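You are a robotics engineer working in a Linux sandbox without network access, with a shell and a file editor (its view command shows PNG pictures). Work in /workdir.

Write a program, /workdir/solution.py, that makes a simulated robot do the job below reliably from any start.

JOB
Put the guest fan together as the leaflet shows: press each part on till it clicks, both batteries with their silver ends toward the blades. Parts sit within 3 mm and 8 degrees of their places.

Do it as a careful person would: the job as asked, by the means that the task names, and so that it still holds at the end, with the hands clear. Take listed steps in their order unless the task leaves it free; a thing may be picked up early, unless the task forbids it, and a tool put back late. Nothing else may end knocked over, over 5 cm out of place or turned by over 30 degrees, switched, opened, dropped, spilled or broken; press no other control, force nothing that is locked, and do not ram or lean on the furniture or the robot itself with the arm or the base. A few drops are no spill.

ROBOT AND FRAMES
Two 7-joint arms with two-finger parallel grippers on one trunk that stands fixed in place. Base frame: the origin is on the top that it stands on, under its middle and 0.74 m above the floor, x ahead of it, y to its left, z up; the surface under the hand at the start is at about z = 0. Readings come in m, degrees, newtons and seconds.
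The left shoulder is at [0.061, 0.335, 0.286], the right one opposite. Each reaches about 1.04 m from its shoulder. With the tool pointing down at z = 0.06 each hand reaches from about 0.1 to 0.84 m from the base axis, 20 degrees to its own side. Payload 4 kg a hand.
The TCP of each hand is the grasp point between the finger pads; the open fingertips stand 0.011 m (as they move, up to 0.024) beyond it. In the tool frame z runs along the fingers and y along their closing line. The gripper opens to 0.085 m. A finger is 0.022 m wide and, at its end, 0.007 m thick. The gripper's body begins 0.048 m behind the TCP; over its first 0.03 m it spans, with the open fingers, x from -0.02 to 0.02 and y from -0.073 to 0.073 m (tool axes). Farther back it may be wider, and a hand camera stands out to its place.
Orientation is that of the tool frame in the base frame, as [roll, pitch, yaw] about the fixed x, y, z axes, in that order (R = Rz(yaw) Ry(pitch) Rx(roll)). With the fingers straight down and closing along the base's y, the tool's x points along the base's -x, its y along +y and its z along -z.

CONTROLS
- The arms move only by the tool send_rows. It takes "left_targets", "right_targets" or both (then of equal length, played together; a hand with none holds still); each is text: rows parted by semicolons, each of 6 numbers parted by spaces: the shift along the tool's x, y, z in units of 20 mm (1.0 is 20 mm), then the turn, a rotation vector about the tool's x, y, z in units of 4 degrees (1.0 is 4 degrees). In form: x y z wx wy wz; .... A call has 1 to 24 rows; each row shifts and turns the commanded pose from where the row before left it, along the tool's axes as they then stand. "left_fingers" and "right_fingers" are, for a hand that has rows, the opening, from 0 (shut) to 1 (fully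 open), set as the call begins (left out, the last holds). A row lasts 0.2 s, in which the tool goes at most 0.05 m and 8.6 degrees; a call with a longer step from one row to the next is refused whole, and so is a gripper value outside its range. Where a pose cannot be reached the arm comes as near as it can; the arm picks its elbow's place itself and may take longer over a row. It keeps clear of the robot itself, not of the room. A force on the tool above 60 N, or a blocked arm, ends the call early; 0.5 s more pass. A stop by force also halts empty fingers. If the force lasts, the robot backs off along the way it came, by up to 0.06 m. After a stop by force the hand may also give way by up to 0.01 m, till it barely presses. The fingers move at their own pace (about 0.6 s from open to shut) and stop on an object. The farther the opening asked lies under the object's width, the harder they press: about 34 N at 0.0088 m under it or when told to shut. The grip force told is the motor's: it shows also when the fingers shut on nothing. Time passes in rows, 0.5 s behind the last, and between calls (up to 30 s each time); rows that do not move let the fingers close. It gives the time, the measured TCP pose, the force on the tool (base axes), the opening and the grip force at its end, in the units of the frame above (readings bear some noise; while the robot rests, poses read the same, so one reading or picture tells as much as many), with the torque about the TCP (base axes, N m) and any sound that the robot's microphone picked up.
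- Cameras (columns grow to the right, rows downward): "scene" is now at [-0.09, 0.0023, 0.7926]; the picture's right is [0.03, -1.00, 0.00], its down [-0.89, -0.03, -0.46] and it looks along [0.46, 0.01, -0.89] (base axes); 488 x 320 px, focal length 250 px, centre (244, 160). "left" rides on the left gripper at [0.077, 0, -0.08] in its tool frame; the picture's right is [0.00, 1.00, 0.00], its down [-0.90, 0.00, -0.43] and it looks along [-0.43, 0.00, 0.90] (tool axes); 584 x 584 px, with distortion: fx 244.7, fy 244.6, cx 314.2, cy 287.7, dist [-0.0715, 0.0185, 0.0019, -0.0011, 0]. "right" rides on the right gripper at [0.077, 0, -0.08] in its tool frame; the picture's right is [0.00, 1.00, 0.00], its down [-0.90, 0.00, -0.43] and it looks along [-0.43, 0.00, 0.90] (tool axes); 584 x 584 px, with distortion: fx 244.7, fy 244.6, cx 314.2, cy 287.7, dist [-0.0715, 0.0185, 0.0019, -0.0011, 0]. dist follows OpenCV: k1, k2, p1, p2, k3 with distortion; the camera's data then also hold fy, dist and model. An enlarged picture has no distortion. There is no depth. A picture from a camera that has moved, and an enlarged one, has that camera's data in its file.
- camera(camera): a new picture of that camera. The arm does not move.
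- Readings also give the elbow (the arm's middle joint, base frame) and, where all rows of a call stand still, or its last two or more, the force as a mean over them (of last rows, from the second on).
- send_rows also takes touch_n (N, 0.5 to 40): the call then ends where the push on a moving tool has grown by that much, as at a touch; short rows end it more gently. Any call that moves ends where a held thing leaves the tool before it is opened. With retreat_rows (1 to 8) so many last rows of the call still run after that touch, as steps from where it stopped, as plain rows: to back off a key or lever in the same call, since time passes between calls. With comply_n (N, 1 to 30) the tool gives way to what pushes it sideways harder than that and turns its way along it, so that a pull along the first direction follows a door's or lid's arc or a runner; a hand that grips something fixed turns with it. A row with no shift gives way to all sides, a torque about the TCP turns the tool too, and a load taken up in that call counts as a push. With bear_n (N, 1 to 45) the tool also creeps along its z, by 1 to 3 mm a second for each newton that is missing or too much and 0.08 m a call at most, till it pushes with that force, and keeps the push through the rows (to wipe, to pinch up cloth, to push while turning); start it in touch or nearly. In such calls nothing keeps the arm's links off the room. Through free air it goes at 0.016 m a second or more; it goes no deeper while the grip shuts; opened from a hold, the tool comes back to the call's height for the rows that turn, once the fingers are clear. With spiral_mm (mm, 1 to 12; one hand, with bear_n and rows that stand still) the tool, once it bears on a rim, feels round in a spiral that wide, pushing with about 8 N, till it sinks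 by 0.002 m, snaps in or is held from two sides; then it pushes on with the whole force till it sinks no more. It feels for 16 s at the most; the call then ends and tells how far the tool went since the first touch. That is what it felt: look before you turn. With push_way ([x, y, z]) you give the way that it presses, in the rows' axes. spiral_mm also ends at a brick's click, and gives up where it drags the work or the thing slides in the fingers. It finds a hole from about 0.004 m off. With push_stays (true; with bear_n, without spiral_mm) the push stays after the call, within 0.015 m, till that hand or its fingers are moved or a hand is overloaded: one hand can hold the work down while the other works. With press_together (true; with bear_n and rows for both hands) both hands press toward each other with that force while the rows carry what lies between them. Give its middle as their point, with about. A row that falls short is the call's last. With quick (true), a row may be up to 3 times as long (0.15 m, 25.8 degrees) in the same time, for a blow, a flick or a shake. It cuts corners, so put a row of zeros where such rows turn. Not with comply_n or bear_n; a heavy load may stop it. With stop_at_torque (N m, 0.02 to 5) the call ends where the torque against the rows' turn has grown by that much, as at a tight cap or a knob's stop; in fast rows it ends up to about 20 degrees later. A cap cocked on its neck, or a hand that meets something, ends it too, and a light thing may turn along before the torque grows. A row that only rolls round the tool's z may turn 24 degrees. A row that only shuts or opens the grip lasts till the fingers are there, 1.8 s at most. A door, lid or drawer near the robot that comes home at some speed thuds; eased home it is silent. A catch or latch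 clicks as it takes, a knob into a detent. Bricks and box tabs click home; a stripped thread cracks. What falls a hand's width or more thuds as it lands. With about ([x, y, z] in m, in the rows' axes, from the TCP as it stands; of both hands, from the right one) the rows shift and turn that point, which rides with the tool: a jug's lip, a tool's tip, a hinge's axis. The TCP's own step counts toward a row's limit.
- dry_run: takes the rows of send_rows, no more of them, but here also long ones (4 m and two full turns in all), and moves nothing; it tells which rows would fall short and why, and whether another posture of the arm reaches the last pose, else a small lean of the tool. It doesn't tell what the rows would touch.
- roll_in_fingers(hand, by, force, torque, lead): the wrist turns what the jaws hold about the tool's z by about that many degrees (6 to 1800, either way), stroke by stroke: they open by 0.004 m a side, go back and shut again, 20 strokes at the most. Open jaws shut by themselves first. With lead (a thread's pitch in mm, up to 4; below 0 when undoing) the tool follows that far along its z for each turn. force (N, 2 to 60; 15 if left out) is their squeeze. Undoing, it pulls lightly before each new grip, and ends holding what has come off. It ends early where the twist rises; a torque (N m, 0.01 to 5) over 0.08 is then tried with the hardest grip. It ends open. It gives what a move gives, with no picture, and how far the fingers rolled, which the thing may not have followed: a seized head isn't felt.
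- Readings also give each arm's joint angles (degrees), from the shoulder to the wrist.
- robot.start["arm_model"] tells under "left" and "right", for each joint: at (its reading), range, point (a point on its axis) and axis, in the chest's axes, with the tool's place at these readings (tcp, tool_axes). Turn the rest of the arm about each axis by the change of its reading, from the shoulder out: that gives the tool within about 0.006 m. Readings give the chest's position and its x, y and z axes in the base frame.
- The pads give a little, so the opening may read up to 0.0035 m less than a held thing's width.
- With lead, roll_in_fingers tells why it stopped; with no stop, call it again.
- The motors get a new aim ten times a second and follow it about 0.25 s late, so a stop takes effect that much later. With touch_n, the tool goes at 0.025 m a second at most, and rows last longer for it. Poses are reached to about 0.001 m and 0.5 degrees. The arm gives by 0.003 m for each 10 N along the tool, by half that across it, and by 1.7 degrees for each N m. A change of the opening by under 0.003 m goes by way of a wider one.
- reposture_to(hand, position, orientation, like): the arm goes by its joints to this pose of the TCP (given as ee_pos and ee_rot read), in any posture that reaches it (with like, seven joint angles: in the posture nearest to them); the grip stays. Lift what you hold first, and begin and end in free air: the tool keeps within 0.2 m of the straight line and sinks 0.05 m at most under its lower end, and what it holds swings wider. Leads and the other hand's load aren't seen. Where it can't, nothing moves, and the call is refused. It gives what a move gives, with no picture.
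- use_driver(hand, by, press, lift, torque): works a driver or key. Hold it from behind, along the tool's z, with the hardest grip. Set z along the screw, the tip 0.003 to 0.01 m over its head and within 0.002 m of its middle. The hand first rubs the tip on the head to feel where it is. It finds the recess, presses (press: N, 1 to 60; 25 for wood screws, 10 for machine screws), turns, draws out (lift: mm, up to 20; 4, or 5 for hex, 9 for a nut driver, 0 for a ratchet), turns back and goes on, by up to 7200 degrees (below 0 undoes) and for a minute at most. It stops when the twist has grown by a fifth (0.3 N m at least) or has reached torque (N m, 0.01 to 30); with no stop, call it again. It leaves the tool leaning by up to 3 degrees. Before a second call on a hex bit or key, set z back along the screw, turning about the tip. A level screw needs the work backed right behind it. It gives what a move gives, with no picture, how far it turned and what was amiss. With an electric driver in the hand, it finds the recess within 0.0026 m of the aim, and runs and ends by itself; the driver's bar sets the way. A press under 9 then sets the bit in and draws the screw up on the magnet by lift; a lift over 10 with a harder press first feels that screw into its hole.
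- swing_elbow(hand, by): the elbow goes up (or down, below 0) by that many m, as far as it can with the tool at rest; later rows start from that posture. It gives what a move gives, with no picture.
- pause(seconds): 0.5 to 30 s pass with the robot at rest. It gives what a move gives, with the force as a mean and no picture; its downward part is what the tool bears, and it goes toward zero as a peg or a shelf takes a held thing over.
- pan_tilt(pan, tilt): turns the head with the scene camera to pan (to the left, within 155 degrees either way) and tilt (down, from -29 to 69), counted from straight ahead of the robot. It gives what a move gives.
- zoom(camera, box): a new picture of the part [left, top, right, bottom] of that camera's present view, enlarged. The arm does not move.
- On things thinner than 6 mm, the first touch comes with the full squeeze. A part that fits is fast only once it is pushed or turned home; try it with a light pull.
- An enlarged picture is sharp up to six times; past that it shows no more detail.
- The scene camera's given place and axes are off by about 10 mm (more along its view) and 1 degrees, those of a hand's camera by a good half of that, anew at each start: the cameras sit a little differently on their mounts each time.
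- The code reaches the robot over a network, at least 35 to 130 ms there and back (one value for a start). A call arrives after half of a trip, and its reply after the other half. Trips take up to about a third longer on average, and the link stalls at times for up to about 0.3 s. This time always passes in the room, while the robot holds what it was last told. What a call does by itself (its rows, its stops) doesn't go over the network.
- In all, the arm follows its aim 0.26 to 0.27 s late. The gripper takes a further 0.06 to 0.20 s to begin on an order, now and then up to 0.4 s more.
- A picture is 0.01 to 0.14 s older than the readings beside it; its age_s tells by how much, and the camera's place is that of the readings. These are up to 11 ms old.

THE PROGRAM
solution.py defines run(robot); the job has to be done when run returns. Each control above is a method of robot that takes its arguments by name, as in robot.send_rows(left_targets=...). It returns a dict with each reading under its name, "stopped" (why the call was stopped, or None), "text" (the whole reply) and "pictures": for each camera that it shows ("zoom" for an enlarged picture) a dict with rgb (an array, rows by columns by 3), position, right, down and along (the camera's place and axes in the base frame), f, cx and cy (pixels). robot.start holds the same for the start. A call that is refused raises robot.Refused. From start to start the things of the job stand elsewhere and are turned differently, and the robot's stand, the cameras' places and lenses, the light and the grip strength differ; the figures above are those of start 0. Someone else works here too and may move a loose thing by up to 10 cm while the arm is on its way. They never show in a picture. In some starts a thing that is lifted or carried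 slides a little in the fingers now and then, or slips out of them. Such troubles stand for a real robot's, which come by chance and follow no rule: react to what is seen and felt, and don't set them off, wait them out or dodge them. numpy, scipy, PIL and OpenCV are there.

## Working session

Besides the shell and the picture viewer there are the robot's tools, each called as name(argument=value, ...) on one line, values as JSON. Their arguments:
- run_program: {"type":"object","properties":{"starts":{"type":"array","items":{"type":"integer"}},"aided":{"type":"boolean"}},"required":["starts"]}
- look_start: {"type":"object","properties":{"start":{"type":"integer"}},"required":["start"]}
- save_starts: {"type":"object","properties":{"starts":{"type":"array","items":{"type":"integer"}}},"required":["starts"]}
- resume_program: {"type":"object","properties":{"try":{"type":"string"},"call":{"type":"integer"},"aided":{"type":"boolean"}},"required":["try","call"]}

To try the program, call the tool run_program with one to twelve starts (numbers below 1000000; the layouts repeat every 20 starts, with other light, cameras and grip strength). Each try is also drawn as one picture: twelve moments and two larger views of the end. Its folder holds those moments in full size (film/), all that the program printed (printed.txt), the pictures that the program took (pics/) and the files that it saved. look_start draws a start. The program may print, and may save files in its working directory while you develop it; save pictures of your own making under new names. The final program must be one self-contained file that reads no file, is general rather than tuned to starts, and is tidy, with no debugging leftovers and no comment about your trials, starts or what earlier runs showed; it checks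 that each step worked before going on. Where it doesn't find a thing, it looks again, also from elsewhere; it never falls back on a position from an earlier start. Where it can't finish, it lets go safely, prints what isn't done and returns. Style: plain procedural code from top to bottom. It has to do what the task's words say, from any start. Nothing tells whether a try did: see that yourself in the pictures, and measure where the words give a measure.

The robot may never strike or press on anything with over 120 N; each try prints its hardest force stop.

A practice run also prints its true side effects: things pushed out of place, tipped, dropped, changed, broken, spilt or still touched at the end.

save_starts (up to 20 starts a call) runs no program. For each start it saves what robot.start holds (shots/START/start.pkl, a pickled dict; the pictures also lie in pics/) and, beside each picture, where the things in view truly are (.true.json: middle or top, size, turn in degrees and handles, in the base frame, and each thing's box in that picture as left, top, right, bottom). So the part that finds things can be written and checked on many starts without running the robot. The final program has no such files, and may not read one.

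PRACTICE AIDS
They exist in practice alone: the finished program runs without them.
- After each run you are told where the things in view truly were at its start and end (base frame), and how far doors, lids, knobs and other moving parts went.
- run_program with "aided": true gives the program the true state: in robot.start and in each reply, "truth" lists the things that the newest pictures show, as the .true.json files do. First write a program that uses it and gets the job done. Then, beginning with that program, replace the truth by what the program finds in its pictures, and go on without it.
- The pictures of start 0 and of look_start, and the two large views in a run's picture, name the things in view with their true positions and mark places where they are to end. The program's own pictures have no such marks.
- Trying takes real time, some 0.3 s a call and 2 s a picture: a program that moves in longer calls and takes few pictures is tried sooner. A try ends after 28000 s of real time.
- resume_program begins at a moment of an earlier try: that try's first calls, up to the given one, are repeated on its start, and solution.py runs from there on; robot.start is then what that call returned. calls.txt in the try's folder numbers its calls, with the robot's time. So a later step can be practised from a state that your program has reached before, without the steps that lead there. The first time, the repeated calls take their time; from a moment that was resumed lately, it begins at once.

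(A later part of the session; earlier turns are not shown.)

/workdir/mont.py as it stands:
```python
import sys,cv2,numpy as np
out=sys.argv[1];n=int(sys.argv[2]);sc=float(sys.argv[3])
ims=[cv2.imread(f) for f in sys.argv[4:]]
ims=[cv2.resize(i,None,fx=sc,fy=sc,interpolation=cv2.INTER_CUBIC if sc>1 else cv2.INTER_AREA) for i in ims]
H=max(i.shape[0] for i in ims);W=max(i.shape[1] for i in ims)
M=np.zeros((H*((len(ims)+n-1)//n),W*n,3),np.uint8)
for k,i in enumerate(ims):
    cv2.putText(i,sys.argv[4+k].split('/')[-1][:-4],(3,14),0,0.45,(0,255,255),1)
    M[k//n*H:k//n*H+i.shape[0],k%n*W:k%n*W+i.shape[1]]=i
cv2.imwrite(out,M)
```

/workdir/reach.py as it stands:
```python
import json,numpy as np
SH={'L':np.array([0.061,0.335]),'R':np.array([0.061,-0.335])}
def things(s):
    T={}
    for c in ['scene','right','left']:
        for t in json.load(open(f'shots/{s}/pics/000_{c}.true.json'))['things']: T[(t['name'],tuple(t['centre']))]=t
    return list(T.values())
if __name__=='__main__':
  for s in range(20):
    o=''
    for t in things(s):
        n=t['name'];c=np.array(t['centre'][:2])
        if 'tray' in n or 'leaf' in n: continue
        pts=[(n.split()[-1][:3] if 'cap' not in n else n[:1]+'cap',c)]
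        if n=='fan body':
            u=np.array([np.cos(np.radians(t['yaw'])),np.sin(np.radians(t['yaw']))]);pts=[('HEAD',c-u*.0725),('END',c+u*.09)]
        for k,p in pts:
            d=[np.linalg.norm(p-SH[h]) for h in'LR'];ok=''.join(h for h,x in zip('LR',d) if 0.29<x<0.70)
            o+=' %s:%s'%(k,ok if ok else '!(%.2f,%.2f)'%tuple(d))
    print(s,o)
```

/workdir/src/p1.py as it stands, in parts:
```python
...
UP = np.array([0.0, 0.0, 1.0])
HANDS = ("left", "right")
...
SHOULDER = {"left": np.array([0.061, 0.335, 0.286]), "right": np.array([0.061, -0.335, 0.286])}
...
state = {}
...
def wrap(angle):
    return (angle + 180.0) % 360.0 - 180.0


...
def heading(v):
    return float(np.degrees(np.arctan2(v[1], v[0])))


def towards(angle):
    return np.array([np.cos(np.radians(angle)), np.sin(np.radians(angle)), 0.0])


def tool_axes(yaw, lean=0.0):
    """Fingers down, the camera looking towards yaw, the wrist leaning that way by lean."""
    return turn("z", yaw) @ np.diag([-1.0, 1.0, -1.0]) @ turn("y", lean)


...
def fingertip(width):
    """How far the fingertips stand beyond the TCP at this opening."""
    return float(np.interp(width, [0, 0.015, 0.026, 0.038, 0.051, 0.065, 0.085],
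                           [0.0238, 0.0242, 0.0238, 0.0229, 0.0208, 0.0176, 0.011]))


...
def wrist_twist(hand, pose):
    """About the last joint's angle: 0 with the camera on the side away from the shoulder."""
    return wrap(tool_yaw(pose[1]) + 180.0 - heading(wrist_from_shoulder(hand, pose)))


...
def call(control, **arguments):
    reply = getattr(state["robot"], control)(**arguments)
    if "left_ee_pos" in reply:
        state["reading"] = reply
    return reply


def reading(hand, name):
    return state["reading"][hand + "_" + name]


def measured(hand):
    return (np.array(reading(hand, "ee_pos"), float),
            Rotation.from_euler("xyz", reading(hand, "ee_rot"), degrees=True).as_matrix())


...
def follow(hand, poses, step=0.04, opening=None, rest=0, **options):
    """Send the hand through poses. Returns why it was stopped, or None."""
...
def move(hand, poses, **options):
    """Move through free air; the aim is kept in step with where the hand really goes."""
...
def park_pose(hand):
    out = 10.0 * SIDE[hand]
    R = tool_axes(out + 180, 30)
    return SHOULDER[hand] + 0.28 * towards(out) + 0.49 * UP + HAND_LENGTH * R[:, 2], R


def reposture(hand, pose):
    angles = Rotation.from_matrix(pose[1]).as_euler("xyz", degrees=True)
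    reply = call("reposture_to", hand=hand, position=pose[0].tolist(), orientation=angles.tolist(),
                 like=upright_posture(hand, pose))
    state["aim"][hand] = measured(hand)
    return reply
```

View /workdir/m.png

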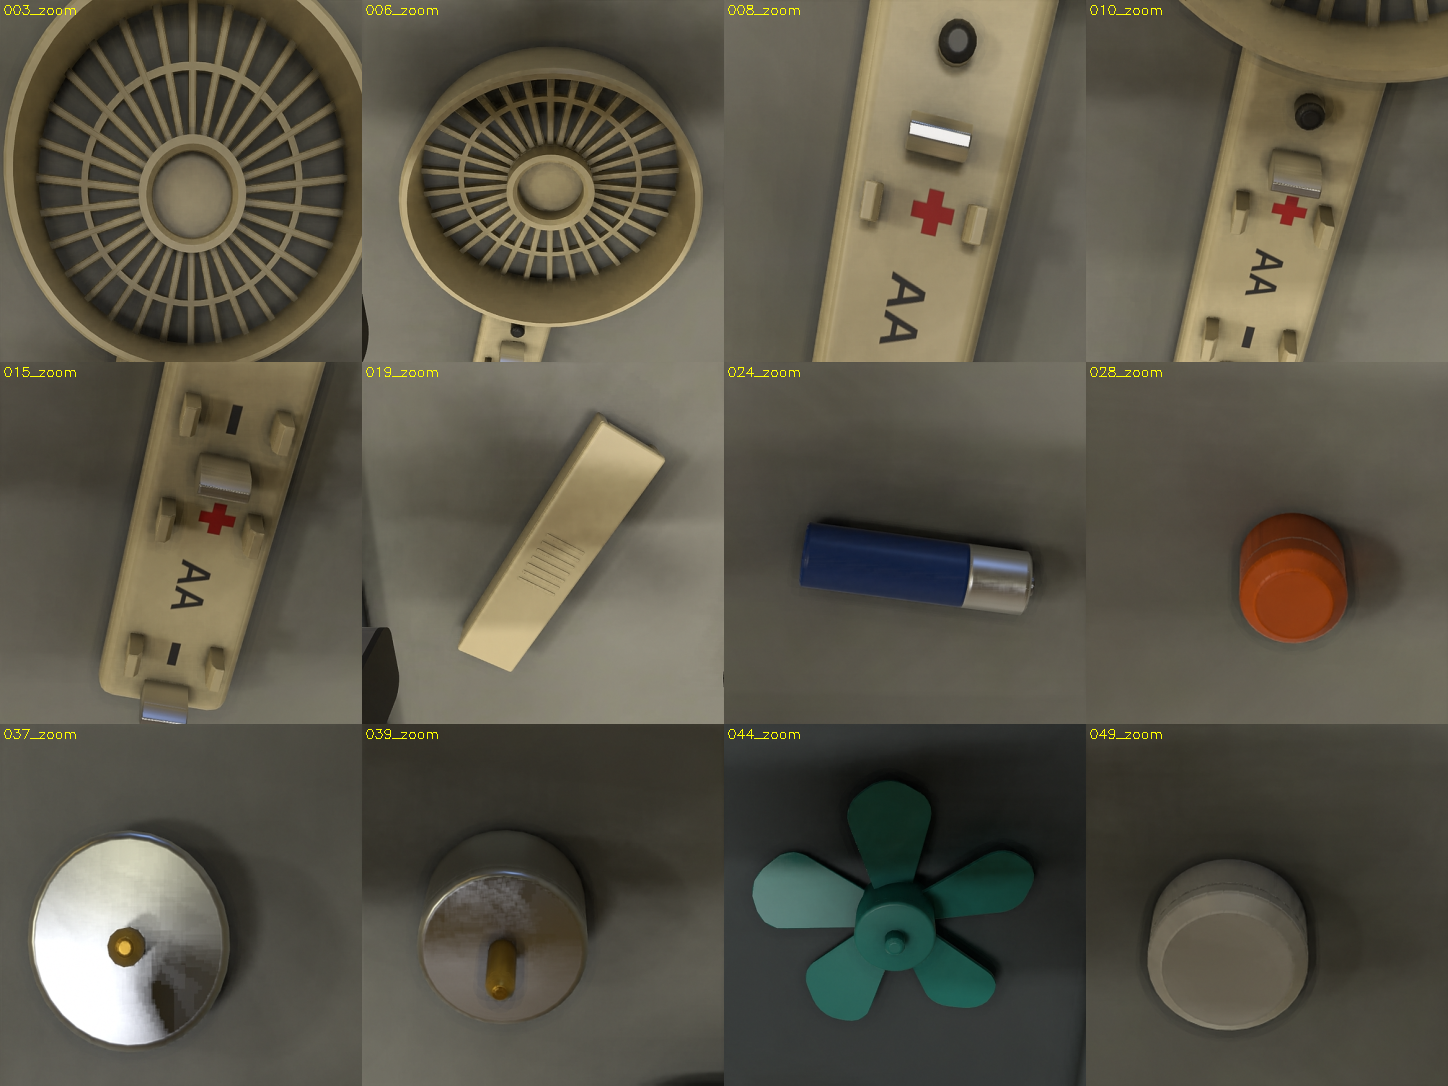

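View /workdir/m2.png

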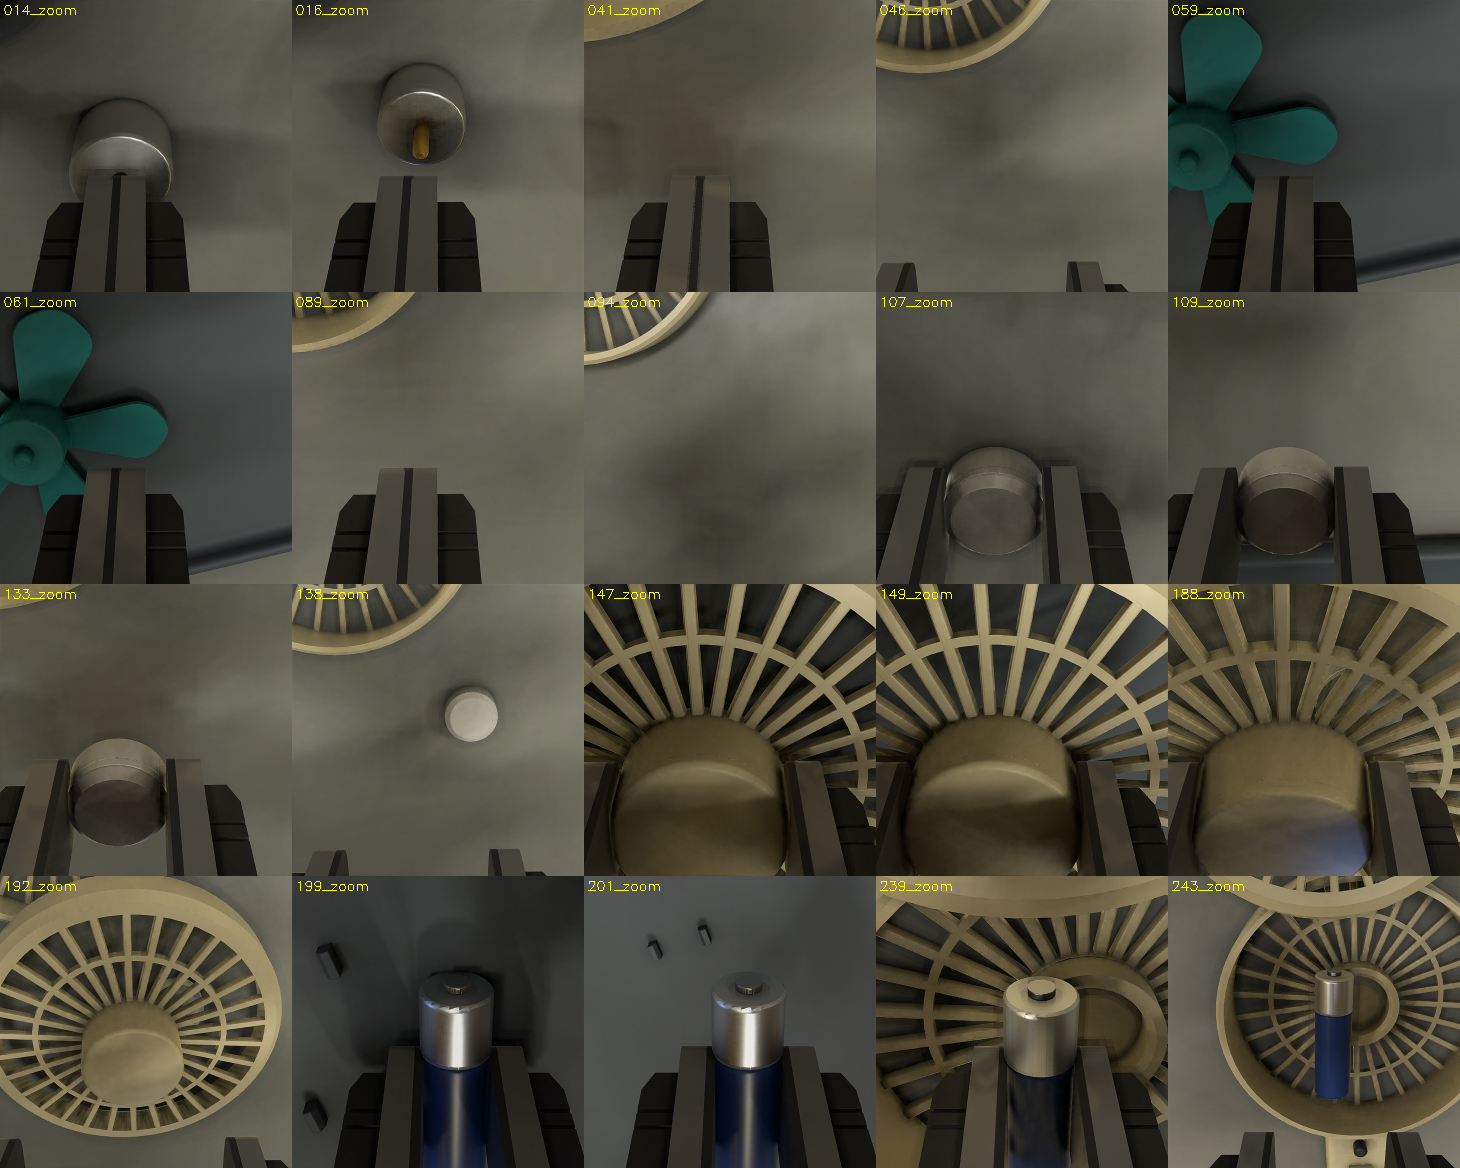

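```bash
cd /workdir && python -c "
from reach import *
for s in (2,):
  for t in things(s): print(t['name'],t['centre'],t['yaw'])
"
cat > src/x1.py <<'EOF'

def extra(r):
    return [l for l in r['text'].splitlines() if not l.startswith(('t:','left_','right_','chest','head'))]
def show(tag,h):
    r=state['reading'];print(tag,r['t'],(np.array(r[h+'_ee_pos'])*1e3).round(1).tolist(),r[h+'_wrist_force'],r[h+'_gripper_width'],[l[:90] for l in extra(r) if 'truth' not in l[:8]])
def truth(h,name):
    r=call('camera',camera=h);L=[t for t in r['truth'] if t['name']==name]
    if not L:
        r=call('camera',camera='scene');L=[t for t in r['truth'] if t['name']==name]
    return L
def settle(h,p,R,tol=0.0004):
    move(h,[(p,R)],step=0.02)
    for i in range(6):
        e=p-measured(h)[0];e[2]=0
        if np.linalg.norm(e)<tol: break
        follow(h,[(state['aim'][h][0]+0.6*e,state['aim'][h][1])])
def path(h,p,R):
    p0,R0=state['aim'][h]
    t0=wrist_twist(h,(p0,R0));t1=wrist_twist(h,(p,R));out=[]
    for k in (0.25,0.5,0.75):
        q=p0+(p-p0)*k
        out.append((q,tool_axes(t0+(t1-t0)*k-180+heading(q-SHOULDER[h]))))
    return out+[(p,R)]
def go(h,p,R,z=0.12,opening=None):
    p0,R0=state['aim'][h]
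    if p0[2]<z: move(h,[(np.r_[p0[:2],z],R0)])
    move(h,path(h,np.r_[p[:2],z],R),opening=opening)
def natural(h,p): return heading(p-SHOULDER[h])-180
def axis_yaw(h,p,a):
    return min((a,a+180),key=lambda y:abs(wrap(y-natural(h,p))))
def body(h):
    t=truth(h,'fan body')[0];u=towards(t['yaw']);c=np.array(t['centre']);c[2]=0
    return c-0.0725*u,t['yaw'],u
def pick(h,name,getpose,tipz,width):
    for i in range(2):
        c,yaw,foot=getpose(truth(h,name))
        go(h,c,tool_axes(yaw),opening=width+0.014)
    R=tool_axes(yaw);p=np.r_[c[:2],foot+tipz+fingertip(width)]
    settle(h,p+0.03*UP,R);settle(h,p,R)
    follow(h,[state['aim'][h]],opening=0,rest=4);show(name+' grip',h)
    return measured(h)[0][2]-foot
def insert(h,name,u0,yawf,off,z0,zmin,width,fmax=35):
    for i in range(2):
        c,yaw,u=body(h);p=c+u*u0;R=tool_axes(yawf(p,yaw))
        go(h,p,R)
    settle(h,np.r_[p[:2],z0+off],R)
    call('zoom',camera=h,box=[170,170,450,450])
    for i in range(60):
        a,R=state['aim'][h]
        follow(h,[(a-0.0012*UP,R)],rest=1)
        r=state['reading'];m=measured(h)[0];ex=[l[:70] for l in extra(r) if 'truth' not in l[:8]]
        if np.linalg.norm(r[h+'_wrist_force'])>2 or ex: print('   ',round((m[2]-off)*1e3,1),((m-p)[:2]*1e3).round(1),r[h+'_wrist_force'],ex)
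        if r[h+'_wrist_force'][2]>fmax or m[2]-off<zmin: break
    a,R=state['aim'][h];m=measured(h)[0]
    follow(h,[(np.r_[a[:2],m[2]+0.0005],R)],rest=1)
    follow(h,[state['aim'][h]],opening=width+0.010,rest=4)
    go(h,a,R)
    call('zoom',camera=h,box=[170,70,450,350])
    print('  ',[(t['centre'],t['foot_top_z'],t['tilt']) for t in truth(h,name)],truth(h,'fan body')[0]['centre'])
def park(h):
    p,R=state['aim'][h];move(h,[(np.r_[p[:2],0.25],R)]);reposture(h,park_pose(h))
def run(robot):
    state.update(robot=robot,reading=robot.start,heard=[],parked={})
    state['aim']={h:measured(h) for h in HANDS}
    for h in HANDS:
        p,R=state['aim'][h]
        move(h,[(np.r_[p[:2],0.42],R)])
        r=reposture(h,park_pose(h))
    call('pan_tilt',pan=0,tilt=62)
    def rnd(h,hub=False):
        def f(L):
            t=L[0];c=np.array(t['centre']);return c,natural(h,c),t['foot_top_z'][0]
        return f
    h='right'
    off=pick(h,'fan motor',rnd(h),0.0095,0.024)
    insert(h,'fan motor',0,lambda p,y:natural(h,p),off,0.016,0.0,0.024)
    def hub(L):
        t=L[0];c=np.array(t['centre']);print(t)
        view=call('camera',camera=h)['pictures'][h]
        return c,natural(h,c),t['foot_top_z'][0]
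    c,yaw,foot=hub(truth(h,'five-blade rotor'));go(h,c,tool_axes(yaw));call('zoom',camera=h,box=[170,70,450,350])
    park(h)
EOF
cat src/p1.py src/p2.py src/x1.py > solution.py
```

```text
fan body [0.246, -0.062, 0.013] -18.0
fan motor [0.196, 0.06, 0.015] 146.0
five-blade rotor [0.218, 0.322, 0.016] -105.0
rotor cap [0.455, 0.269, 0.006] 112.0
fan guard [0.342, 0.296, 0.021] -90.0
blue battery [0.217, -0.292, 0.012] -152.0
blue battery [0.213, -0.336, 0.012] 7.0
battery cover [0.368, -0.227, 0.014] 39.0
switch cap [0.307, -0.301, 0.011] 65.0
guest fan leaflet [0.602, -0.03, 0.133] -93.0
fan handle tray [0.312, -0.286, 0.006] -89.0
fan head tray [0.277, 0.286, 0.006] -90.0
```

run_program(starts=[2], aided=true)

```text
start 2: the program ran to its end; ended at 91 s after 70 calls; force stops 0; side effects: none; picture: runs/009_start2/film.png
truly, at the start (base frame, m): fan body middle [0.246, -0.062, 0.013], turned -18.0 degrees; fan motor middle [0.196, 0.06, 0.015], turned 146.0 degrees; five-blade rotor middle [0.218, 0.322, 0.016], turned -105.0 degrees; rotor cap middle [0.455, 0.269, 0.006], turned 112.0 degrees; fan guard middle [0.342, 0.296, 0.021], turned -90.0 degrees; blue battery middle [0.217, -0.292, 0.012], turned -152.0 degrees; blue battery middle [0.213, -0.336, 0.012], turned 7.0 degrees; battery cover middle [0.368, -0.227, 0.014], turned 39.0 degrees; switch cap middle [0.307, -0.301, 0.011], turned 65.0 degrees; guest fan leaflet middle [0.602, -0.03, 0.133], turned -93.0 degrees; fan handle tray middle [0.312, -0.286, 0.006], turned -89.0 degrees; fan head tray middle [0.277, 0.286, 0.006], turned -90.0 degrees
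truly, at the end (base frame, m): fan body middle [0.246, -0.063, 0.013], turned -18.0 degrees; fan motor middle [0.177, -0.04, 0.02], turned 144.0 degrees; five-blade rotor middle [0.218, 0.322, 0.016], turned -105.0 degrees; rotor cap middle [0.455, 0.269, 0.006], turned 112.0 degrees; fan guard middle [0.342, 0.296, 0.021], turned -90.0 degrees; blue battery middle [0.217, -0.292, 0.012], turned -152.0 degrees; blue battery middle [0.213, -0.336, 0.012], turned 7.0 degrees; battery cover middle [0.368, -0.227, 0.014], turned 39.0 degrees; switch cap middle [0.307, -0.301, 0.011], turned 65.0 degrees
ut the tool's z of: [240.0, -250.0]"]
    12.7 [-0.6  0.2] [-0.2, -0.5, -0.3] ["right joints allow a turn about the tool's z of: [240.0, -250.0]"]
    11.6 [-0.6  0.1] [-0.2, 0.1, 0.2] ["right joints allow a turn about the tool's z of: [240.0, -250.0]"]
    10.3 [-0.2  0.3] [0.7, 0.1, 0.1] ["right joints allow a turn about the tool's z of: [240.0, -250.0]"]
    9.1 [-0.3  0.1] [-0.5, -0.1, -0.5] ["right joints allow a turn about the tool's z of: [240.0, -250.0]"]
    7.8 [-0.   0.5] [-0.5, 0.4, -0.6] ["right joints allow a turn about the tool's z of: [240.0, -250.0]"]
    6.5 [ 0.1 -0. ] [0.8, -0.4, -0.2] ["right joints allow a turn about the tool's z of: [240.0, -250.0]"]
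    5.4 [0.2 0.9] [0.6, 0.6, -0.5] ["right joints allow a turn about the tool's z of: [240.0, -250.0]"]
    5.2 [0.3 1. ] [-0.3, 0.3, 2.9] ["right joints allow a turn about the tool's z of: [240.0, -250.0]"]
    3.9 [0.5 0.3] [-0.2, -0.1, 2.8] ["right joints allow a turn about the tool's z of: [240.0, -250.0]", 'heard: snap']
    3.9 [ 1. -0.] [-0.2, -1.0, 6.5] ["right joints allow a turn about the tool's z of: [240.0, -250.0]"]
    3.9 [ 0.9 -0. ] [0.7, -1.1, 8.9] ["right joints allow a turn about the tool's z of: [240.0, -250.0]"]
    3.9 [ 0.9 -0. ] [0.5, -1.3, 12.8] ["right joints allow a turn about the tool's z of: [240.0, -250.0]"]
    3.9 [ 0.9 -0. ] [1.1, -1.3, 13.9] ["right joints allow a turn about the tool's z of: [240.0, -250.0]"]
    3.9 [ 1. -0.] [-2.0, -3.1, 19.8] ["right joints allow a turn about the tool's z of: [240.0, -250.0]"]
    3.3 [0.9 0.3] [0.2, -1.9, 21.0] ["right joints allow a turn about the tool's z of: [240.0, -250.0]"]
    2.5 [0.9 0.4] [0.8, -2.4, 22.6] ["right joints allow a turn about the tool's z of: [240.0, -250.0]"]
    2.5 [1.  0.4] [-1.3, -2.9, 23.0] ["right joints allow a turn about the tool's z of: [240.0, -250.0]"]
    2.4 [1.  0.4] [-1.1, -3.7, 29.1] ["right joints allow a turn about the tool's z of: [240.0, -250.0]"]
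    2.4 [1.  0.4] [-2.0, -4.0, 30.7] ["right joints allow a turn about the tool's z of: [240.0, -250.0]"]
    2.4 [1.  0.4] [-2.3, -3.9, 33.9] ["right joints allow a turn about the tool's z of: [240.0, -250.0]"]
    2.4 [1.  0.4] [-2.6, -4.6, 37.0] ["right joints allow a turn about the tool's z of: [240.0, -250.0]"]
   [([0.177, -0.04, 0.02], [0.005, 0.035], 0)] [0.246, -0.063, 0.013]
{'name': 'five-blade rotor', 'centre': [0.218, 0.322, 0.016], 'size': [0.082, 0.085, 0.022], 'yaw': -105.0, 'tilt': 0, 'foot_top_z': [0.005, 0.027]}
```

```bash
cd /workdir && cut -c1-100 runs/009_start2/printed.txt | head -8; tail -8 runs/009_start2/calls.txt | cut -c1-200; python mont.py m.png 3 0.7 runs/009_start2/pics/*zoom.png; ls runs/009_start2 runs/009_start2/pics | head -40; python -c "
import pickle;s=pickle.load(open('shots/2/start.pkl','rb'));print(list(s.keys()))"
```

```text
fan motor grip 40.9 [196.1, 60.4, 33.1] [-0.4, 0.5, 0.5] 0.0236 ["right joints allow a turn about th
    15.3 [0.1 0.3] [0.2, -0.6, -0.3] ["right joints allow a turn about the tool's z of: [240.0, -250
    14.4 [0.4 0.1] [0.1, -1.1, -0.9] ["right joints allow a turn about the tool's z of: [240.0, -250
    12.7 [-0.6  0.2] [-0.2, -0.5, -0.3] ["right joints allow a turn about the tool's z of: [240.0, -
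    11.6 [-0.6  0.1] [-0.2, 0.1, 0.2] ["right joints allow a turn about the tool's z of: [240.0, -25
    10.3 [-0.2  0.3] [0.7, 0.1, 0.1] ["right joints allow a turn about the tool's z of: [240.0, -250
    9.1 [-0.3  0.1] [-0.5, -0.1, -0.5] ["right joints allow a turn about the tool's z of: [240.0, -2
    7.8 [-0.   0.5] [-0.5, 0.4, -0.6] ["right joints allow a turn about the tool's z of: [240.0, -25
63 81.7 s camera
64 81.9 s camera
65 82.0 s camera
66 82.1 s camera
67 85.3 s send_rows
68 85.5 s zoom
69 86.9 s send_rows
70 91.4 s reposture_to
runs/009_start2:
calls.txt
film
film.png
pics
printed.txt
solution.py

runs/009_start2/pics:
000_left.json
000_left.png
000_right.json
000_right.png
000_scene.json
000_scene.png
008_right.json
008_right.png
011_right.json
011_right.png
027_right.json
027_right.png
031_right.json
031_right.png
041_zoom.json
041_zoom.png
075_zoom.json
075_zoom.png
076_right.json
076_right.png
077_right.json
077_right.png
078_right.json
078_right.png
079_right.json
079_right.png
082_zoom.json
082_zoom.png
['stopped', 'text', 't', 'left_ee_pos', 'left_ee_rot', 'left_wrist_force', 'left_torque', 'left_gripper_width', 'left_finger_force', 'left_joint angles', 'left_elbow', 'right_ee_pos', 'right_ee_rot', 'right_wrist_force', 'right_torque', 'right_gripper_width', 'right_finger_force', 'right_joint angles', 'right_elbow', 'chest position', 'chest axes', 'head pan, tilt', 'pictures', 'arm_model']
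```

View /workdir/m.png

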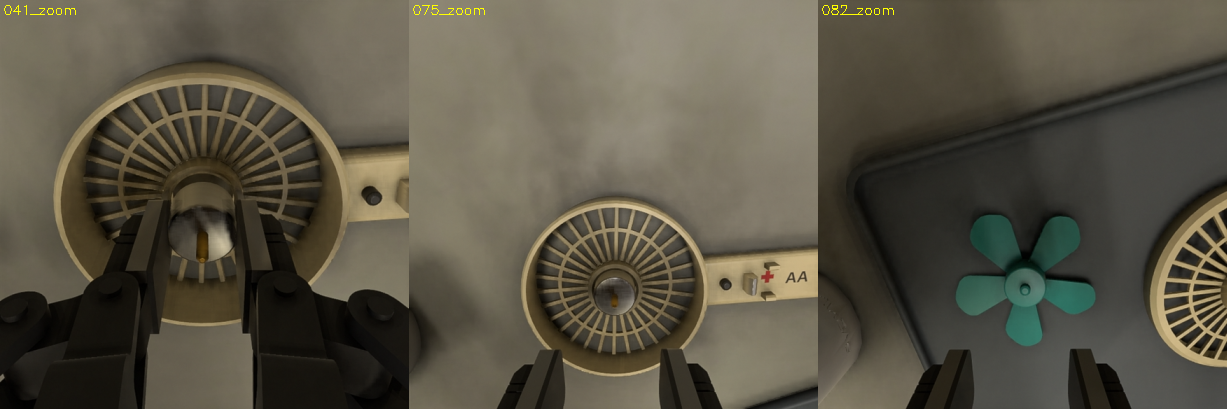

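```bash
cd /workdir && python - <<'EOF'
s=open('src/x1.py').read()
s=s.replace("'left_','right_','chest','head'))]","'left','right','chest','head ','head,'))]")
s=s.replace("def insert(h,name,u0,yawf,off,z0,zmin,width,fmax=35):","def insert(h,name,u0,yawf,off,z0,zmin,width,fmax=22):")
s=s.replace("        if r[h+'_wrist_force'][2]>fmax or m[2]-off<zmin: break","        if r[h+'_wrist_force'][2]>fmax or m[2]-off<zmin or (snap and r[h+'_wrist_force'][2]>8): break\n        snap=snap or bool(ex)")
s=s.replace("    for i in range(60):","    snap=False\n    for i in range(60):")
i=s.index("    def hub(L):")
s=s[:i]+'''    def hub(L):
        t=L[0];c=np.array(t['centre'])-0.003*towards(t['yaw'])
        return c,axis_yaw(h,c,t['yaw']+90),t['foot_top_z'][0]
    off=pick(h,'five-blade rotor',hub,0.0085,0.0235)
    insert(h,'five-blade rotor',0,lambda p,y:natural(h,p),off,0.037,0.005,0.0235)
    park(h);h='left'
    def capf(L):
        t=L[0];c=np.array(t['centre']);return c,natural(h,c)+100,t['foot_top_z'][0]
    off=pick(h,'rotor cap',rnd(h),0.0025,0.021)
    insert(h,'rotor cap',0,lambda p,y:natural(h,p),off,0.050,0.02,0.021)
    park(h);h='right'
    off=pick(h,'fan guard',rnd(h),0.019,0.035)
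    insert(h,'fan guard',0,lambda p,y:natural(h,p),off,0.032,0.0,0.035)
    park(h);h='left'
    for u0 in (0.1061,0.1632):
        flip=[0]
        def bat(L):
            t=[t for t in L if t['centre'][2]<0.015][0];c=np.array(t['centre']);y=axis_yaw(h,c,t['yaw']);flip[0]=y-t['yaw']
            return c,y,t['foot_top_z'][0]
        off=pick(h,'blue battery',bat,0.003,0.014)
        insert(h,'blue battery',u0,lambda p,y:y+flip[0],off,0.026,0.005,0.014)
    def cov(L):
        t=L[0];c=np.array(t['centre']);return c,axis_yaw(h,c,t['yaw']),t['foot_top_z'][0]
    off=pick(h,'battery cover',cov,0.006,0.029)
    insert(h,'battery cover',0.135,lambda p,y:axis_yaw(h,p,y),off,0.029,0.005,0.029)
    park(h)
'''
open('src/x1.py','w').write(s)
EOF
cat src/p1.py src/p2.py src/x1.py > solution.py
```

```text
(no output)
```

run_program(starts=[2], aided=true)

```text
start 2: the program ran to its end; ended at 386 s after 342 calls; force stops 0; side effects: none; picture: runs/010_start2/film.png
truly, at the start (base frame, m): fan body middle [0.246, -0.062, 0.013], turned -18.0 degrees; fan motor middle [0.196, 0.06, 0.015], turned 146.0 degrees; five-blade rotor middle [0.218, 0.322, 0.016], turned -105.0 degrees; rotor cap middle [0.455, 0.269, 0.006], turned 112.0 degrees; fan guard middle [0.342, 0.296, 0.021], turned -90.0 degrees; blue battery middle [0.217, -0.292, 0.012], turned -152.0 degrees; blue battery middle [0.213, -0.336, 0.012], turned 7.0 degrees; battery cover middle [0.368, -0.227, 0.014], turned 39.0 degrees; switch cap middle [0.307, -0.301, 0.011], turned 65.0 degrees; guest fan leaflet middle [0.602, -0.03, 0.133], turned -93.0 degrees; fan handle tray middle [0.312, -0.286, 0.006], turned -89.0 degrees; fan head tray middle [0.277, 0.286, 0.006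], turned -90.0 degrees
truly, at the end (base frame, m): fan body middle [0.249, -0.062, 0.013], turned -19.0 degrees; five-blade rotor middle [0.177, -0.038, 0.032], turned 158.0 degrees; fan guard middle [0.18, -0.039, 0.037], turned -88.0 degrees; blue battery middle [0.288, -0.355, 0.012], turned 1.0 degrees; battery cover middle [0.307, -0.083, 0.021], turned 161.0 degrees; switch cap middle [0.307, -0.301, 0.011], turned 65.0 degrees
.6] ['heard: snap']
    4.3 [0.6 0.3] [-1.0, -0.1, 3.0] []
    4.3 [0.6 0.3] [-0.7, -2.3, 9.0] []
   [([0.178, -0.039, 0.019], [0.004, 0.034], 0)] [0.247, -0.062, 0.013]
five-blade rotor grip 82.9 [218.6, 324.3, 36.8] [0.1, 0.7, -0.2] 0.024 []
    21.2 [0.8 0.8] [-0.7, -0.4, 4.4] ['heard: snap']
    21.1 [0.8 0.8] [-0.1, -0.9, 6.4] []
    21.1 [0.8 0.8] [-0.5, -1.4, 8.8] []
   [([0.176, -0.037, 0.032], [0.021, 0.043], 0)] [0.247, -0.061, 0.013]
rotor cap grip 130.4 [454.9, 268.8, 26.9] [0.2, -0.3, 0.0] 0.0208 []
    39.2 [-0.2 -0.3] [0.4, -0.3, 2.6] []
    39.1 [-0.2 -0.5] [-0.9, 0.8, 4.9] []
    38.0 [-0.3 -0.4] [-0.7, 1.8, 7.8] ['heard: snap']
    38.0 [-0.3 -0.3] [-0.6, 0.8, 9.0] []
   [([0.178, -0.039, 0.044], [0.038, 0.049], 0)] [0.247, -0.061, 0.013]
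fan guard grip 183.2 [342.1, 295.5, 46.2] [0.9, 0.4, -0.4] 0.0347 []
    27.8 [0.5 0.1] [-0.3, -0.6, -2.0] []
    21.9 [0.8 0.4] [0.4, -0.2, 2.0] []
    21.0 [1.  0.2] [0.8, -1.2, 3.1] ['heard: snap']
    21.0 [1.  0.2] [-0.1, -1.1, 5.7] []
    21.0 [1.  0.2] [0.3, -1.2, 8.4] []
   [([0.178, -0.04, 0.037], [0.021, 0.054], 0)] [0.247, -0.063, 0.013]
blue battery grip 239.6 [216.5, -291.9, 31.1] [0.5, -0.1, 0.1] 0.0139 []
    17.2 [0.  0.3] [-0.5, -0.7, 2.7] []
    16.8 [0.  0.2] [-0.7, 0.4, 4.2] []
    16.2 [-0.2  0.2] [-1.1, -0.1, 4.5] []
    15.9 [-0.2  0.2] [-0.8, -0.4, 6.4] []
    13.9 [-0.1  0. ] [0.0, -0.5, 3.7] []
    12.3 [-0.1  0. ] [-1.2, 0.1, 5.4] ['heard: snap']
    11.9 [-0.1  0. ] [-0.7, -0.6, 6.5] []
    11.8 [-0.2  0. ] [-1.0, 0.4, 8.1] []
   [([0.279, -0.073, 0.019], [0.012, 0.026], 2), ([0.213, -0.336, 0.012], [0.005, 0.019], 0)] [0.247, -0.062, 0.013]
blue battery grip 285.9 [213.0, -336.4, 33.3] [-0.4, 0.7, 0.8] 0.0 []
    7.5 [0. 1.] [-0.7, 0.8, 7.3] []
    7.5 [0. 1.] [-1.8, 2.3, 8.0] []
    7.5 [0. 1.] [-1.4, 1.3, 10.6] []
    7.5 [0.5 0.5] [-2.6, 2.9, 12.3] []
    7.5 [0.5 0.5] [-2.6, 2.0, 14.0] []
    7.4 [0.5 0.5] [-3.3, 2.9, 18.5] []
    7.4 [0.5 0.5] [-3.6, 3.1, 19.8] []
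    7.3 [0.9 0.1] [-2.9, 5.0, 20.6] []
    7.3 [0.9 0.1] [-3.9, 4.9, 22.8] []
   [([0.279, -0.073, 0.019], [0.012, 0.026], 2), ([0.288, -0.355, 0.012], [0.005, 0.019], 0)] [0.248, -0.062, 0.013]
battery cover grip 346.5 [368.8, -226.8, 34.8] [0.5, 0.4, 0.6] 0.0286 []
    13.0 [-0.5 -0.7] [-0.6, -0.3, 2.9] []
    12.3 [-0.6 -0.2] [0.4, 0.5, 1.8] ['heard: snap']
    12.2 [-0.5 -0.2] [-1.3, 0.7, 5.7] []
    12.2 [-0.5 -0.2] [-1.1, 1.3, 9.1] []
   [([0.307, -0.083, 0.021], [0.012, 0.03], 0)] [0.249, -0.062, 0.013]
```

```bash
cd /workdir && python - <<'EOF'
s=open('src/x1.py').read()
i=s.index("    h='right'\n    off=pick(h,'fan motor'")
s2=s[:i]+'''    h='left'
    off=pick(h,'switch cap',rnd(h),0.006,0.014)
    insert(h,'switch cap',0.064,lambda p,y:axis_yaw(h,p,y),off,0.024,0.005,0.014,fmax=14)
    c,yaw,u=body(h)
    for lean in (-10,25):
      for a in (90,):
        y=axis_yaw(h,c,yaw+a);R=tool_axes(y,lean);p=c+0.064*u+0.02*UP-R[:,2]*0.06
        move(h,[(p,R)]);call('zoom',camera=h,box=[240,150,390,300])
    park(h)
'''
open('src/x2.py','w').write(s2)
EOF
cat src/p1.py src/p2.py src/x2.py > solution.py; P=runs/010_start2; python mont.py m.png 4 0.6 $P/pics/*zoom.png
```

```text
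(no output)
```

run_program(starts=[2], aided=true)

```text
start 2: the program ran to its end; ended at 85 s after 61 calls; force stops 0; side effects: none; picture: runs/011_start2/film.png
truly, at the start (base frame, m): fan body middle [0.246, -0.062, 0.013], turned -18.0 degrees; fan motor middle [0.196, 0.06, 0.015], turned 146.0 degrees; five-blade rotor middle [0.218, 0.322, 0.016], turned -105.0 degrees; rotor cap middle [0.455, 0.269, 0.006], turned 112.0 degrees; fan guard middle [0.342, 0.296, 0.021], turned -90.0 degrees; blue battery middle [0.217, -0.292, 0.012], turned -152.0 degrees; blue battery middle [0.213, -0.336, 0.012], turned 7.0 degrees; battery cover middle [0.368, -0.227, 0.014], turned 39.0 degrees; switch cap middle [0.307, -0.301, 0.011], turned 65.0 degrees; guest fan leaflet middle [0.602, -0.03, 0.133], turned -93.0 degrees; fan handle tray middle [0.312, -0.286, 0.006], turned -89.0 degrees; fan head tray middle [0.277, 0.286, 0.006], turned -90.0 degrees
truly, at the end (base frame, m): fan body middle [0.245, -0.063, 0.013], turned -18.0 degrees; fan motor middle [0.196, 0.06, 0.015], turned 146.0 degrees; five-blade rotor middle [0.218, 0.322, 0.016], turned -105.0 degrees; rotor cap middle [0.455, 0.269, 0.006], turned 112.0 degrees; fan guard middle [0.342, 0.296, 0.021], turned -90.0 degrees; blue battery middle [0.217, -0.292, 0.012], turned -152.0 degrees; blue battery middle [0.213, -0.336, 0.012], turned 7.0 degrees; battery cover middle [0.368, -0.227, 0.014], turned 39.0 degrees; switch cap middle [0.237, -0.06, 0.018], turned 116.0 degrees
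switch cap grip 44.2 [307.9, -301.5, 35.5] [-0.4, -0.3, 0.7] 0.0134 []
    13.2 [-0.4 -0.9] [-0.3, -0.3, 2.7] []
    13.2 [-0.4 -1. ] [-0.6, 0.7, 3.8] []
    13.0 [-0.2 -0.9] [0.6, 1.0, 9.3] []
    13.0 [-0.1 -1.1] [-0.4, 1.1, 8.7] []
    12.1 [-0.2 -0.8] [-1.7, 2.0, 8.8] ['heard: snap']
    12.1 [-0.2 -0.8] [-1.3, 3.2, 12.9] []
   [([0.237, -0.06, 0.018], [0.012, 0.024], 0)] [0.245, -0.063, 0.013]
```

View /workdir/m.png

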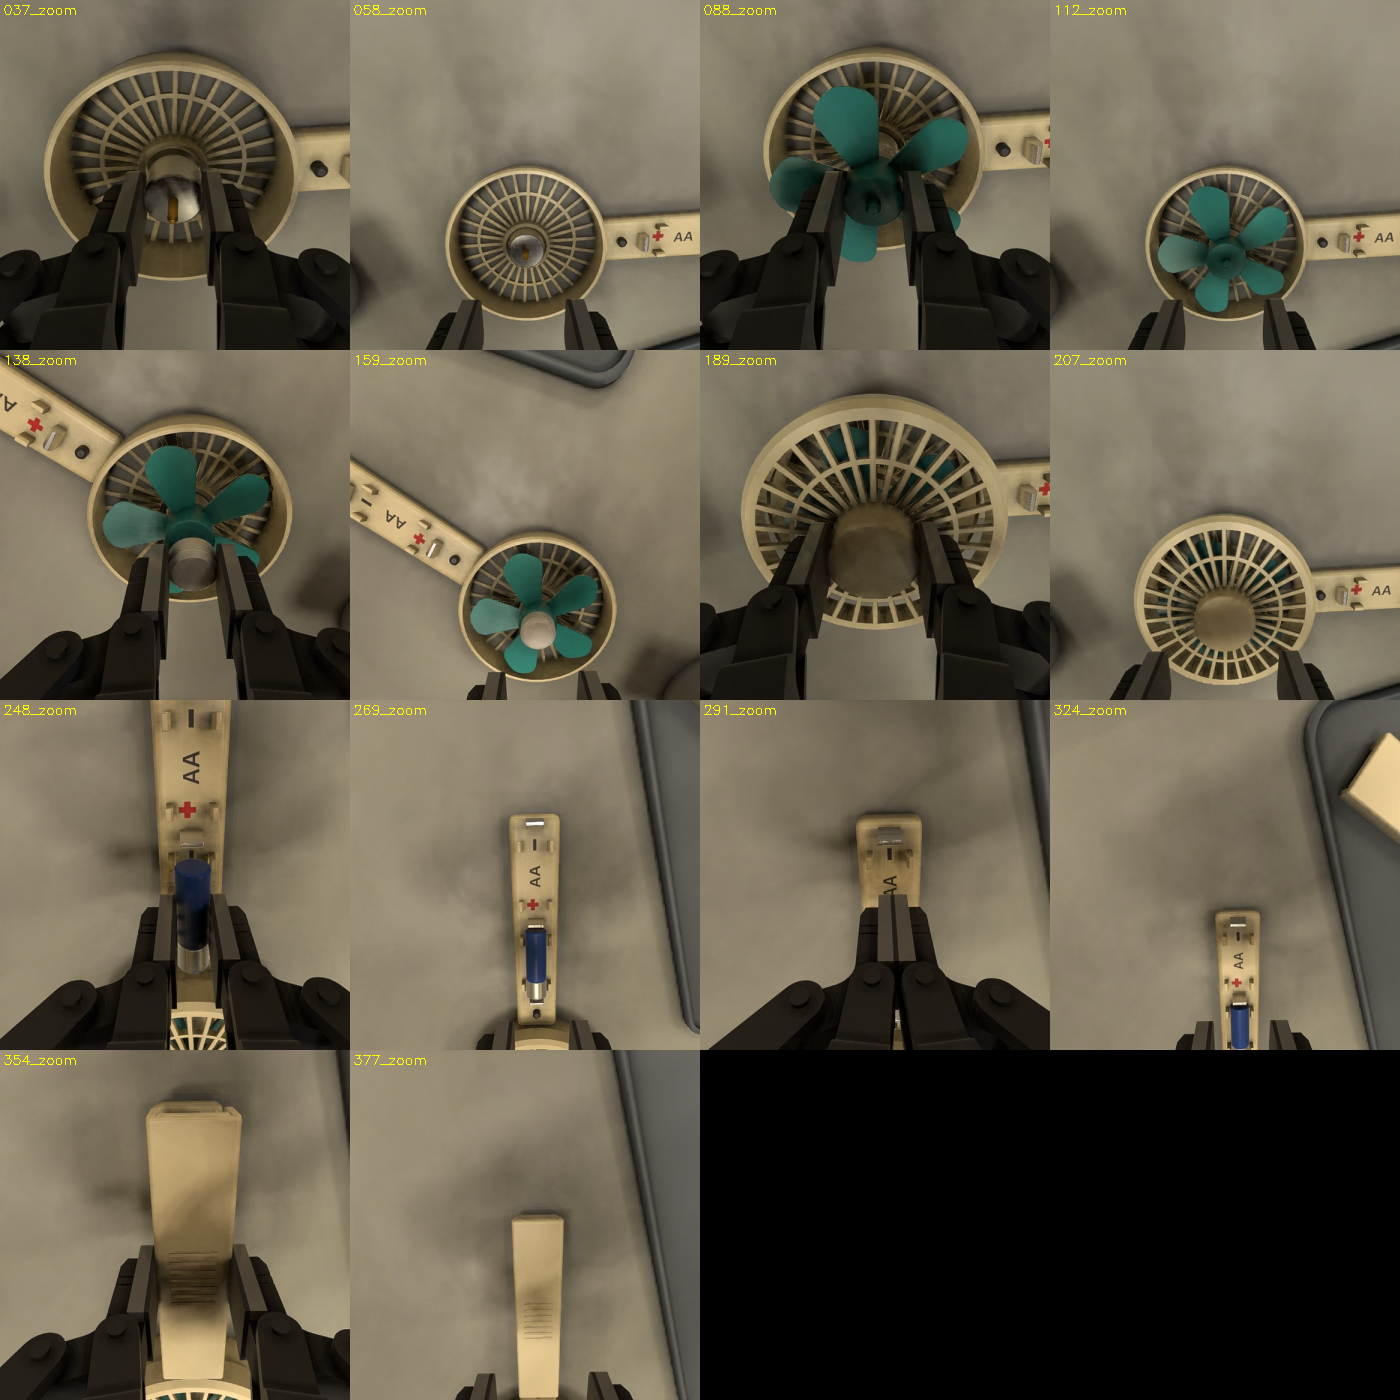

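```bash
cd /workdir && tail -3 runs/010_start2/calls.txt; python - <<'EOF'
from reach import *
print([[ (t['centre'][:2],t['yaw']) for t in things(s) if t['name']=='fan body'][0] for s in range(20)])
s=open('src/x1.py').read()
i=s.index("def run(robot):")
s2=s[:i]+'''
def run(robot):
    state.update(robot=robot,reading=robot.start,heard=[],parked={})
    state['aim']={h:measured(h) for h in HANDS}
    h='left'
    t=truth(h,'switch cap')[0];c=np.array(t['centre']);foot=t['foot_top_z'][0]
    R=tool_axes(natural(h,c));go(h,c,R,opening=0.03)
    for hz in (0.007,0.009,0.010,0.011):
        p=np.r_[c[:2],foot+hz+fingertip(0.014)]
        settle(h,p,R);follow(h,[state['aim'][h]],opening=0,rest=4);show('grip %.1f'%((measured(h)[0][2]-foot-fingertip(0.014))*1e3),h)
        follow(h,[state['aim'][h]],opening=0.024,rest=3)
    t=truth(h,'switch cap')[0];print(t);c=np.array(t['centre'])
    p=np.r_[c[:2],foot+0.008+fingertip(0.014)]+0.0035*R[:,0]
    settle(h,p,R);follow(h,[state['aim'][h]],opening=0,rest=4);show('grip',h);off=measured(h)[0][2]-foot
    c,yaw,u=body(h);R=tool_axes(yaw+180);p=c+0.064*u+0.0035*R[:,0]
    go(h,p,R);settle(h,np.r_[p[:2],0.027+off],R)
    for i in range(12):
        a,R=state['aim'][h];follow(h,[(a-0.001*UP,R)],rest=1);m=measured(h)[0]
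        print('   foot',round((m[2]-off)*1e3,1),'tip',round((m[2]-fingertip(0.014))*1e3,1),((m-p)[:2]*1e3).round(1),reading(h,'wrist_force'))
        if reading(h,'wrist_force')[2]>2.5: break
    call('zoom',camera=h,box=[240,220,390,370])
    follow(h,[state['aim'][h]],opening=0.022,rest=4);show('rel',h)
    call('zoom',camera=h,box=[240,220,390,370])
    go(h,p,R);print(truth(h,'switch cap'))
    w=0.06
    R=tool_axes(yaw-90)
    R=Rotation.from_rotvec(-np.radians(8)*np.cross(UP,u)).as_matrix()@R
    s=-np.sign(R[:,1]@u)
    tip=s*R[:,1]*(w/2+0.007)+R[:,2]*fingertip(w)
    print('z axis along u',R[:,2]@u)
    p=c+0.064*u-tip
    go(h,p,R,opening=w);settle(h,p+0.034*UP,R)
    for i in range(25):
        a,R=state['aim'][h];follow(h,[(a-0.0012*UP,R)],rest=1);m=measured(h)[0];ex=[l[:70] for l in extra(state['reading']) if 'truth' not in l[:8]]
        print('   tip',((m-p)*1e3).round(1),reading(h,'wrist_force'),reading(h,'gripper_width'),ex)
        if ex or reading(h,'wrist_force')[2]>20: break
    call('zoom',camera=h,box=[140,150,490,500])
    go(h,p,R);print(truth(h,'switch cap'))
'''
open('src/x2.py','w').write(s2)
EOF
cat src/p1.py src/p2.py src/x2.py > solution.py
```

```text
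340 380.2 s camera
341 381.8 s send_rows
342 385.7 s reposture_to
[([0.274, 0.043], -12.0), ([0.326, 0.059], -2.0), ([0.246, -0.062], -18.0), ([0.401, -0.129], -114.0), ([0.44, -0.006], -102.0), ([0.196, 0.05], -90.0), ([0.377, -0.027], 89.0), ([0.304, -0.048], -91.0), ([0.347, -0.019], -84.0), ([0.388, 0.141], -87.0), ([0.293, 0.057], -165.0), ([0.329, 0.083], 179.0), ([0.196, 0.035], 5.0), ([0.29, -0.011], -82.0), ([0.385, -0.004], -52.0), ([0.251, 0.058], -80.0), ([0.334, 0.065], -95.0), ([0.324, 0.049], -88.0), ([0.356, 0.031], -89.0), ([0.358, -0.04], -90.0)]
```

resume_program(try="010_start2", call=342, aided=true)

```text
start 2: the program crashed; ended at 423 s after 29 calls; force stops 0; side effects: none; picture: runs/012_start2/film.png
truly, at the start (base frame, m): fan body middle [0.246, -0.062, 0.013], turned -18.0 degrees; fan motor middle [0.196, 0.06, 0.015], turned 146.0 degrees; five-blade rotor middle [0.218, 0.322, 0.016], turned -105.0 degrees; rotor cap middle [0.455, 0.269, 0.006], turned 112.0 degrees; fan guard middle [0.342, 0.296, 0.021], turned -90.0 degrees; blue battery middle [0.217, -0.292, 0.012], turned -152.0 degrees; blue battery middle [0.213, -0.336, 0.012], turned 7.0 degrees; battery cover middle [0.368, -0.227, 0.014], turned 39.0 degrees; switch cap middle [0.307, -0.301, 0.011], turned 65.0 degrees; guest fan leaflet middle [0.602, -0.03, 0.133], turned -93.0 degrees; fan handle tray middle [0.312, -0.286, 0.006], turned -89.0 degrees; fan head tray middle [0.277, 0.286, 0.006], turned -90.0 degrees
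truly, at the end (base frame, m): fan body middle [0.249, -0.062, 0.013], turned -19.0 degrees; five-blade rotor middle [0.177, -0.037, 0.032], turned 158.0 degrees; fan guard middle [0.18, -0.038, 0.037], turned -89.0 degrees; blue battery middle [0.288, -0.355, 0.012], turned 1.0 degrees; battery cover middle [0.307, -0.082, 0.021], turned 161.0 degrees; switch cap middle [0.31, -0.303, 0.011], turned 46.0 degrees; fan handle tray middle [0.311, -0.287, 0.006], turned -89.0 degrees; guest fan leaflet middle [0.602, -0.03, 0.133], turned -93.0 degrees
grip 8.0 397.8 [307.0, -301.4, 37.2] [-0.2, -0.5, -0.4] 0.0136 []
grip 11.4 403.4 [307.0, -301.6, 40.6] [0.5, 0.2, 3.1] 0.0002 []
grip 11.6 411.3 [307.2, -301.0, 40.8] [0.2, 0.7, 1.5] 0.0002 []
grip 11.9 416.9 [307.4, -300.8, 41.1] [0.6, 0.7, 0.0] 0.0001 []
{'name': 'switch cap', 'centre': [0.307, -0.302, 0.011], 'size': [0.014, 0.014, 0.012], 'yaw': 65.0, 'tilt': 0, 'foot_top_z': [0.005, 0.017]}
grip 421.8 [308.5, -306.6, 40.8] [0.7, -0.3, 4.4] 0.0 []
Traceback (most recent call last):
  File "solution.py", line 282, in run
    go(h,p,R);settle(h,np.r_[p[:2],0.027+off],R)
    ~~^^^^^^^
  File "solution.py", line 229, in go
    if p0[2]<z: move(h,[(np.r_[p0[:2],z],R0)])
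                ~~~~^^^^^^^^^^^^^^^^^^^^^^^^^^
  File "solution.py", line 146, in move
    raise Trouble("the %s hand was stopped: %s" % (hand, stopped))
<run_path>.Trouble: the left hand was stopped: stopped in row 3 (left hand): the held thing left the tool; the commanded pose is now the measured one
```

```bash
cd /workdir && sed -i 's/e=p-measured(h)\[0\];e\[2\]=0/e=p-measured(h)[0]/; s/for hz in (0.007,0.009,0.010,0.011):/for hz in (0.008,0.009,0.010):/' src/x2.py && cat src/p1.py src/p2.py src/x2.py > solution.py
```

```text
(no output)
```

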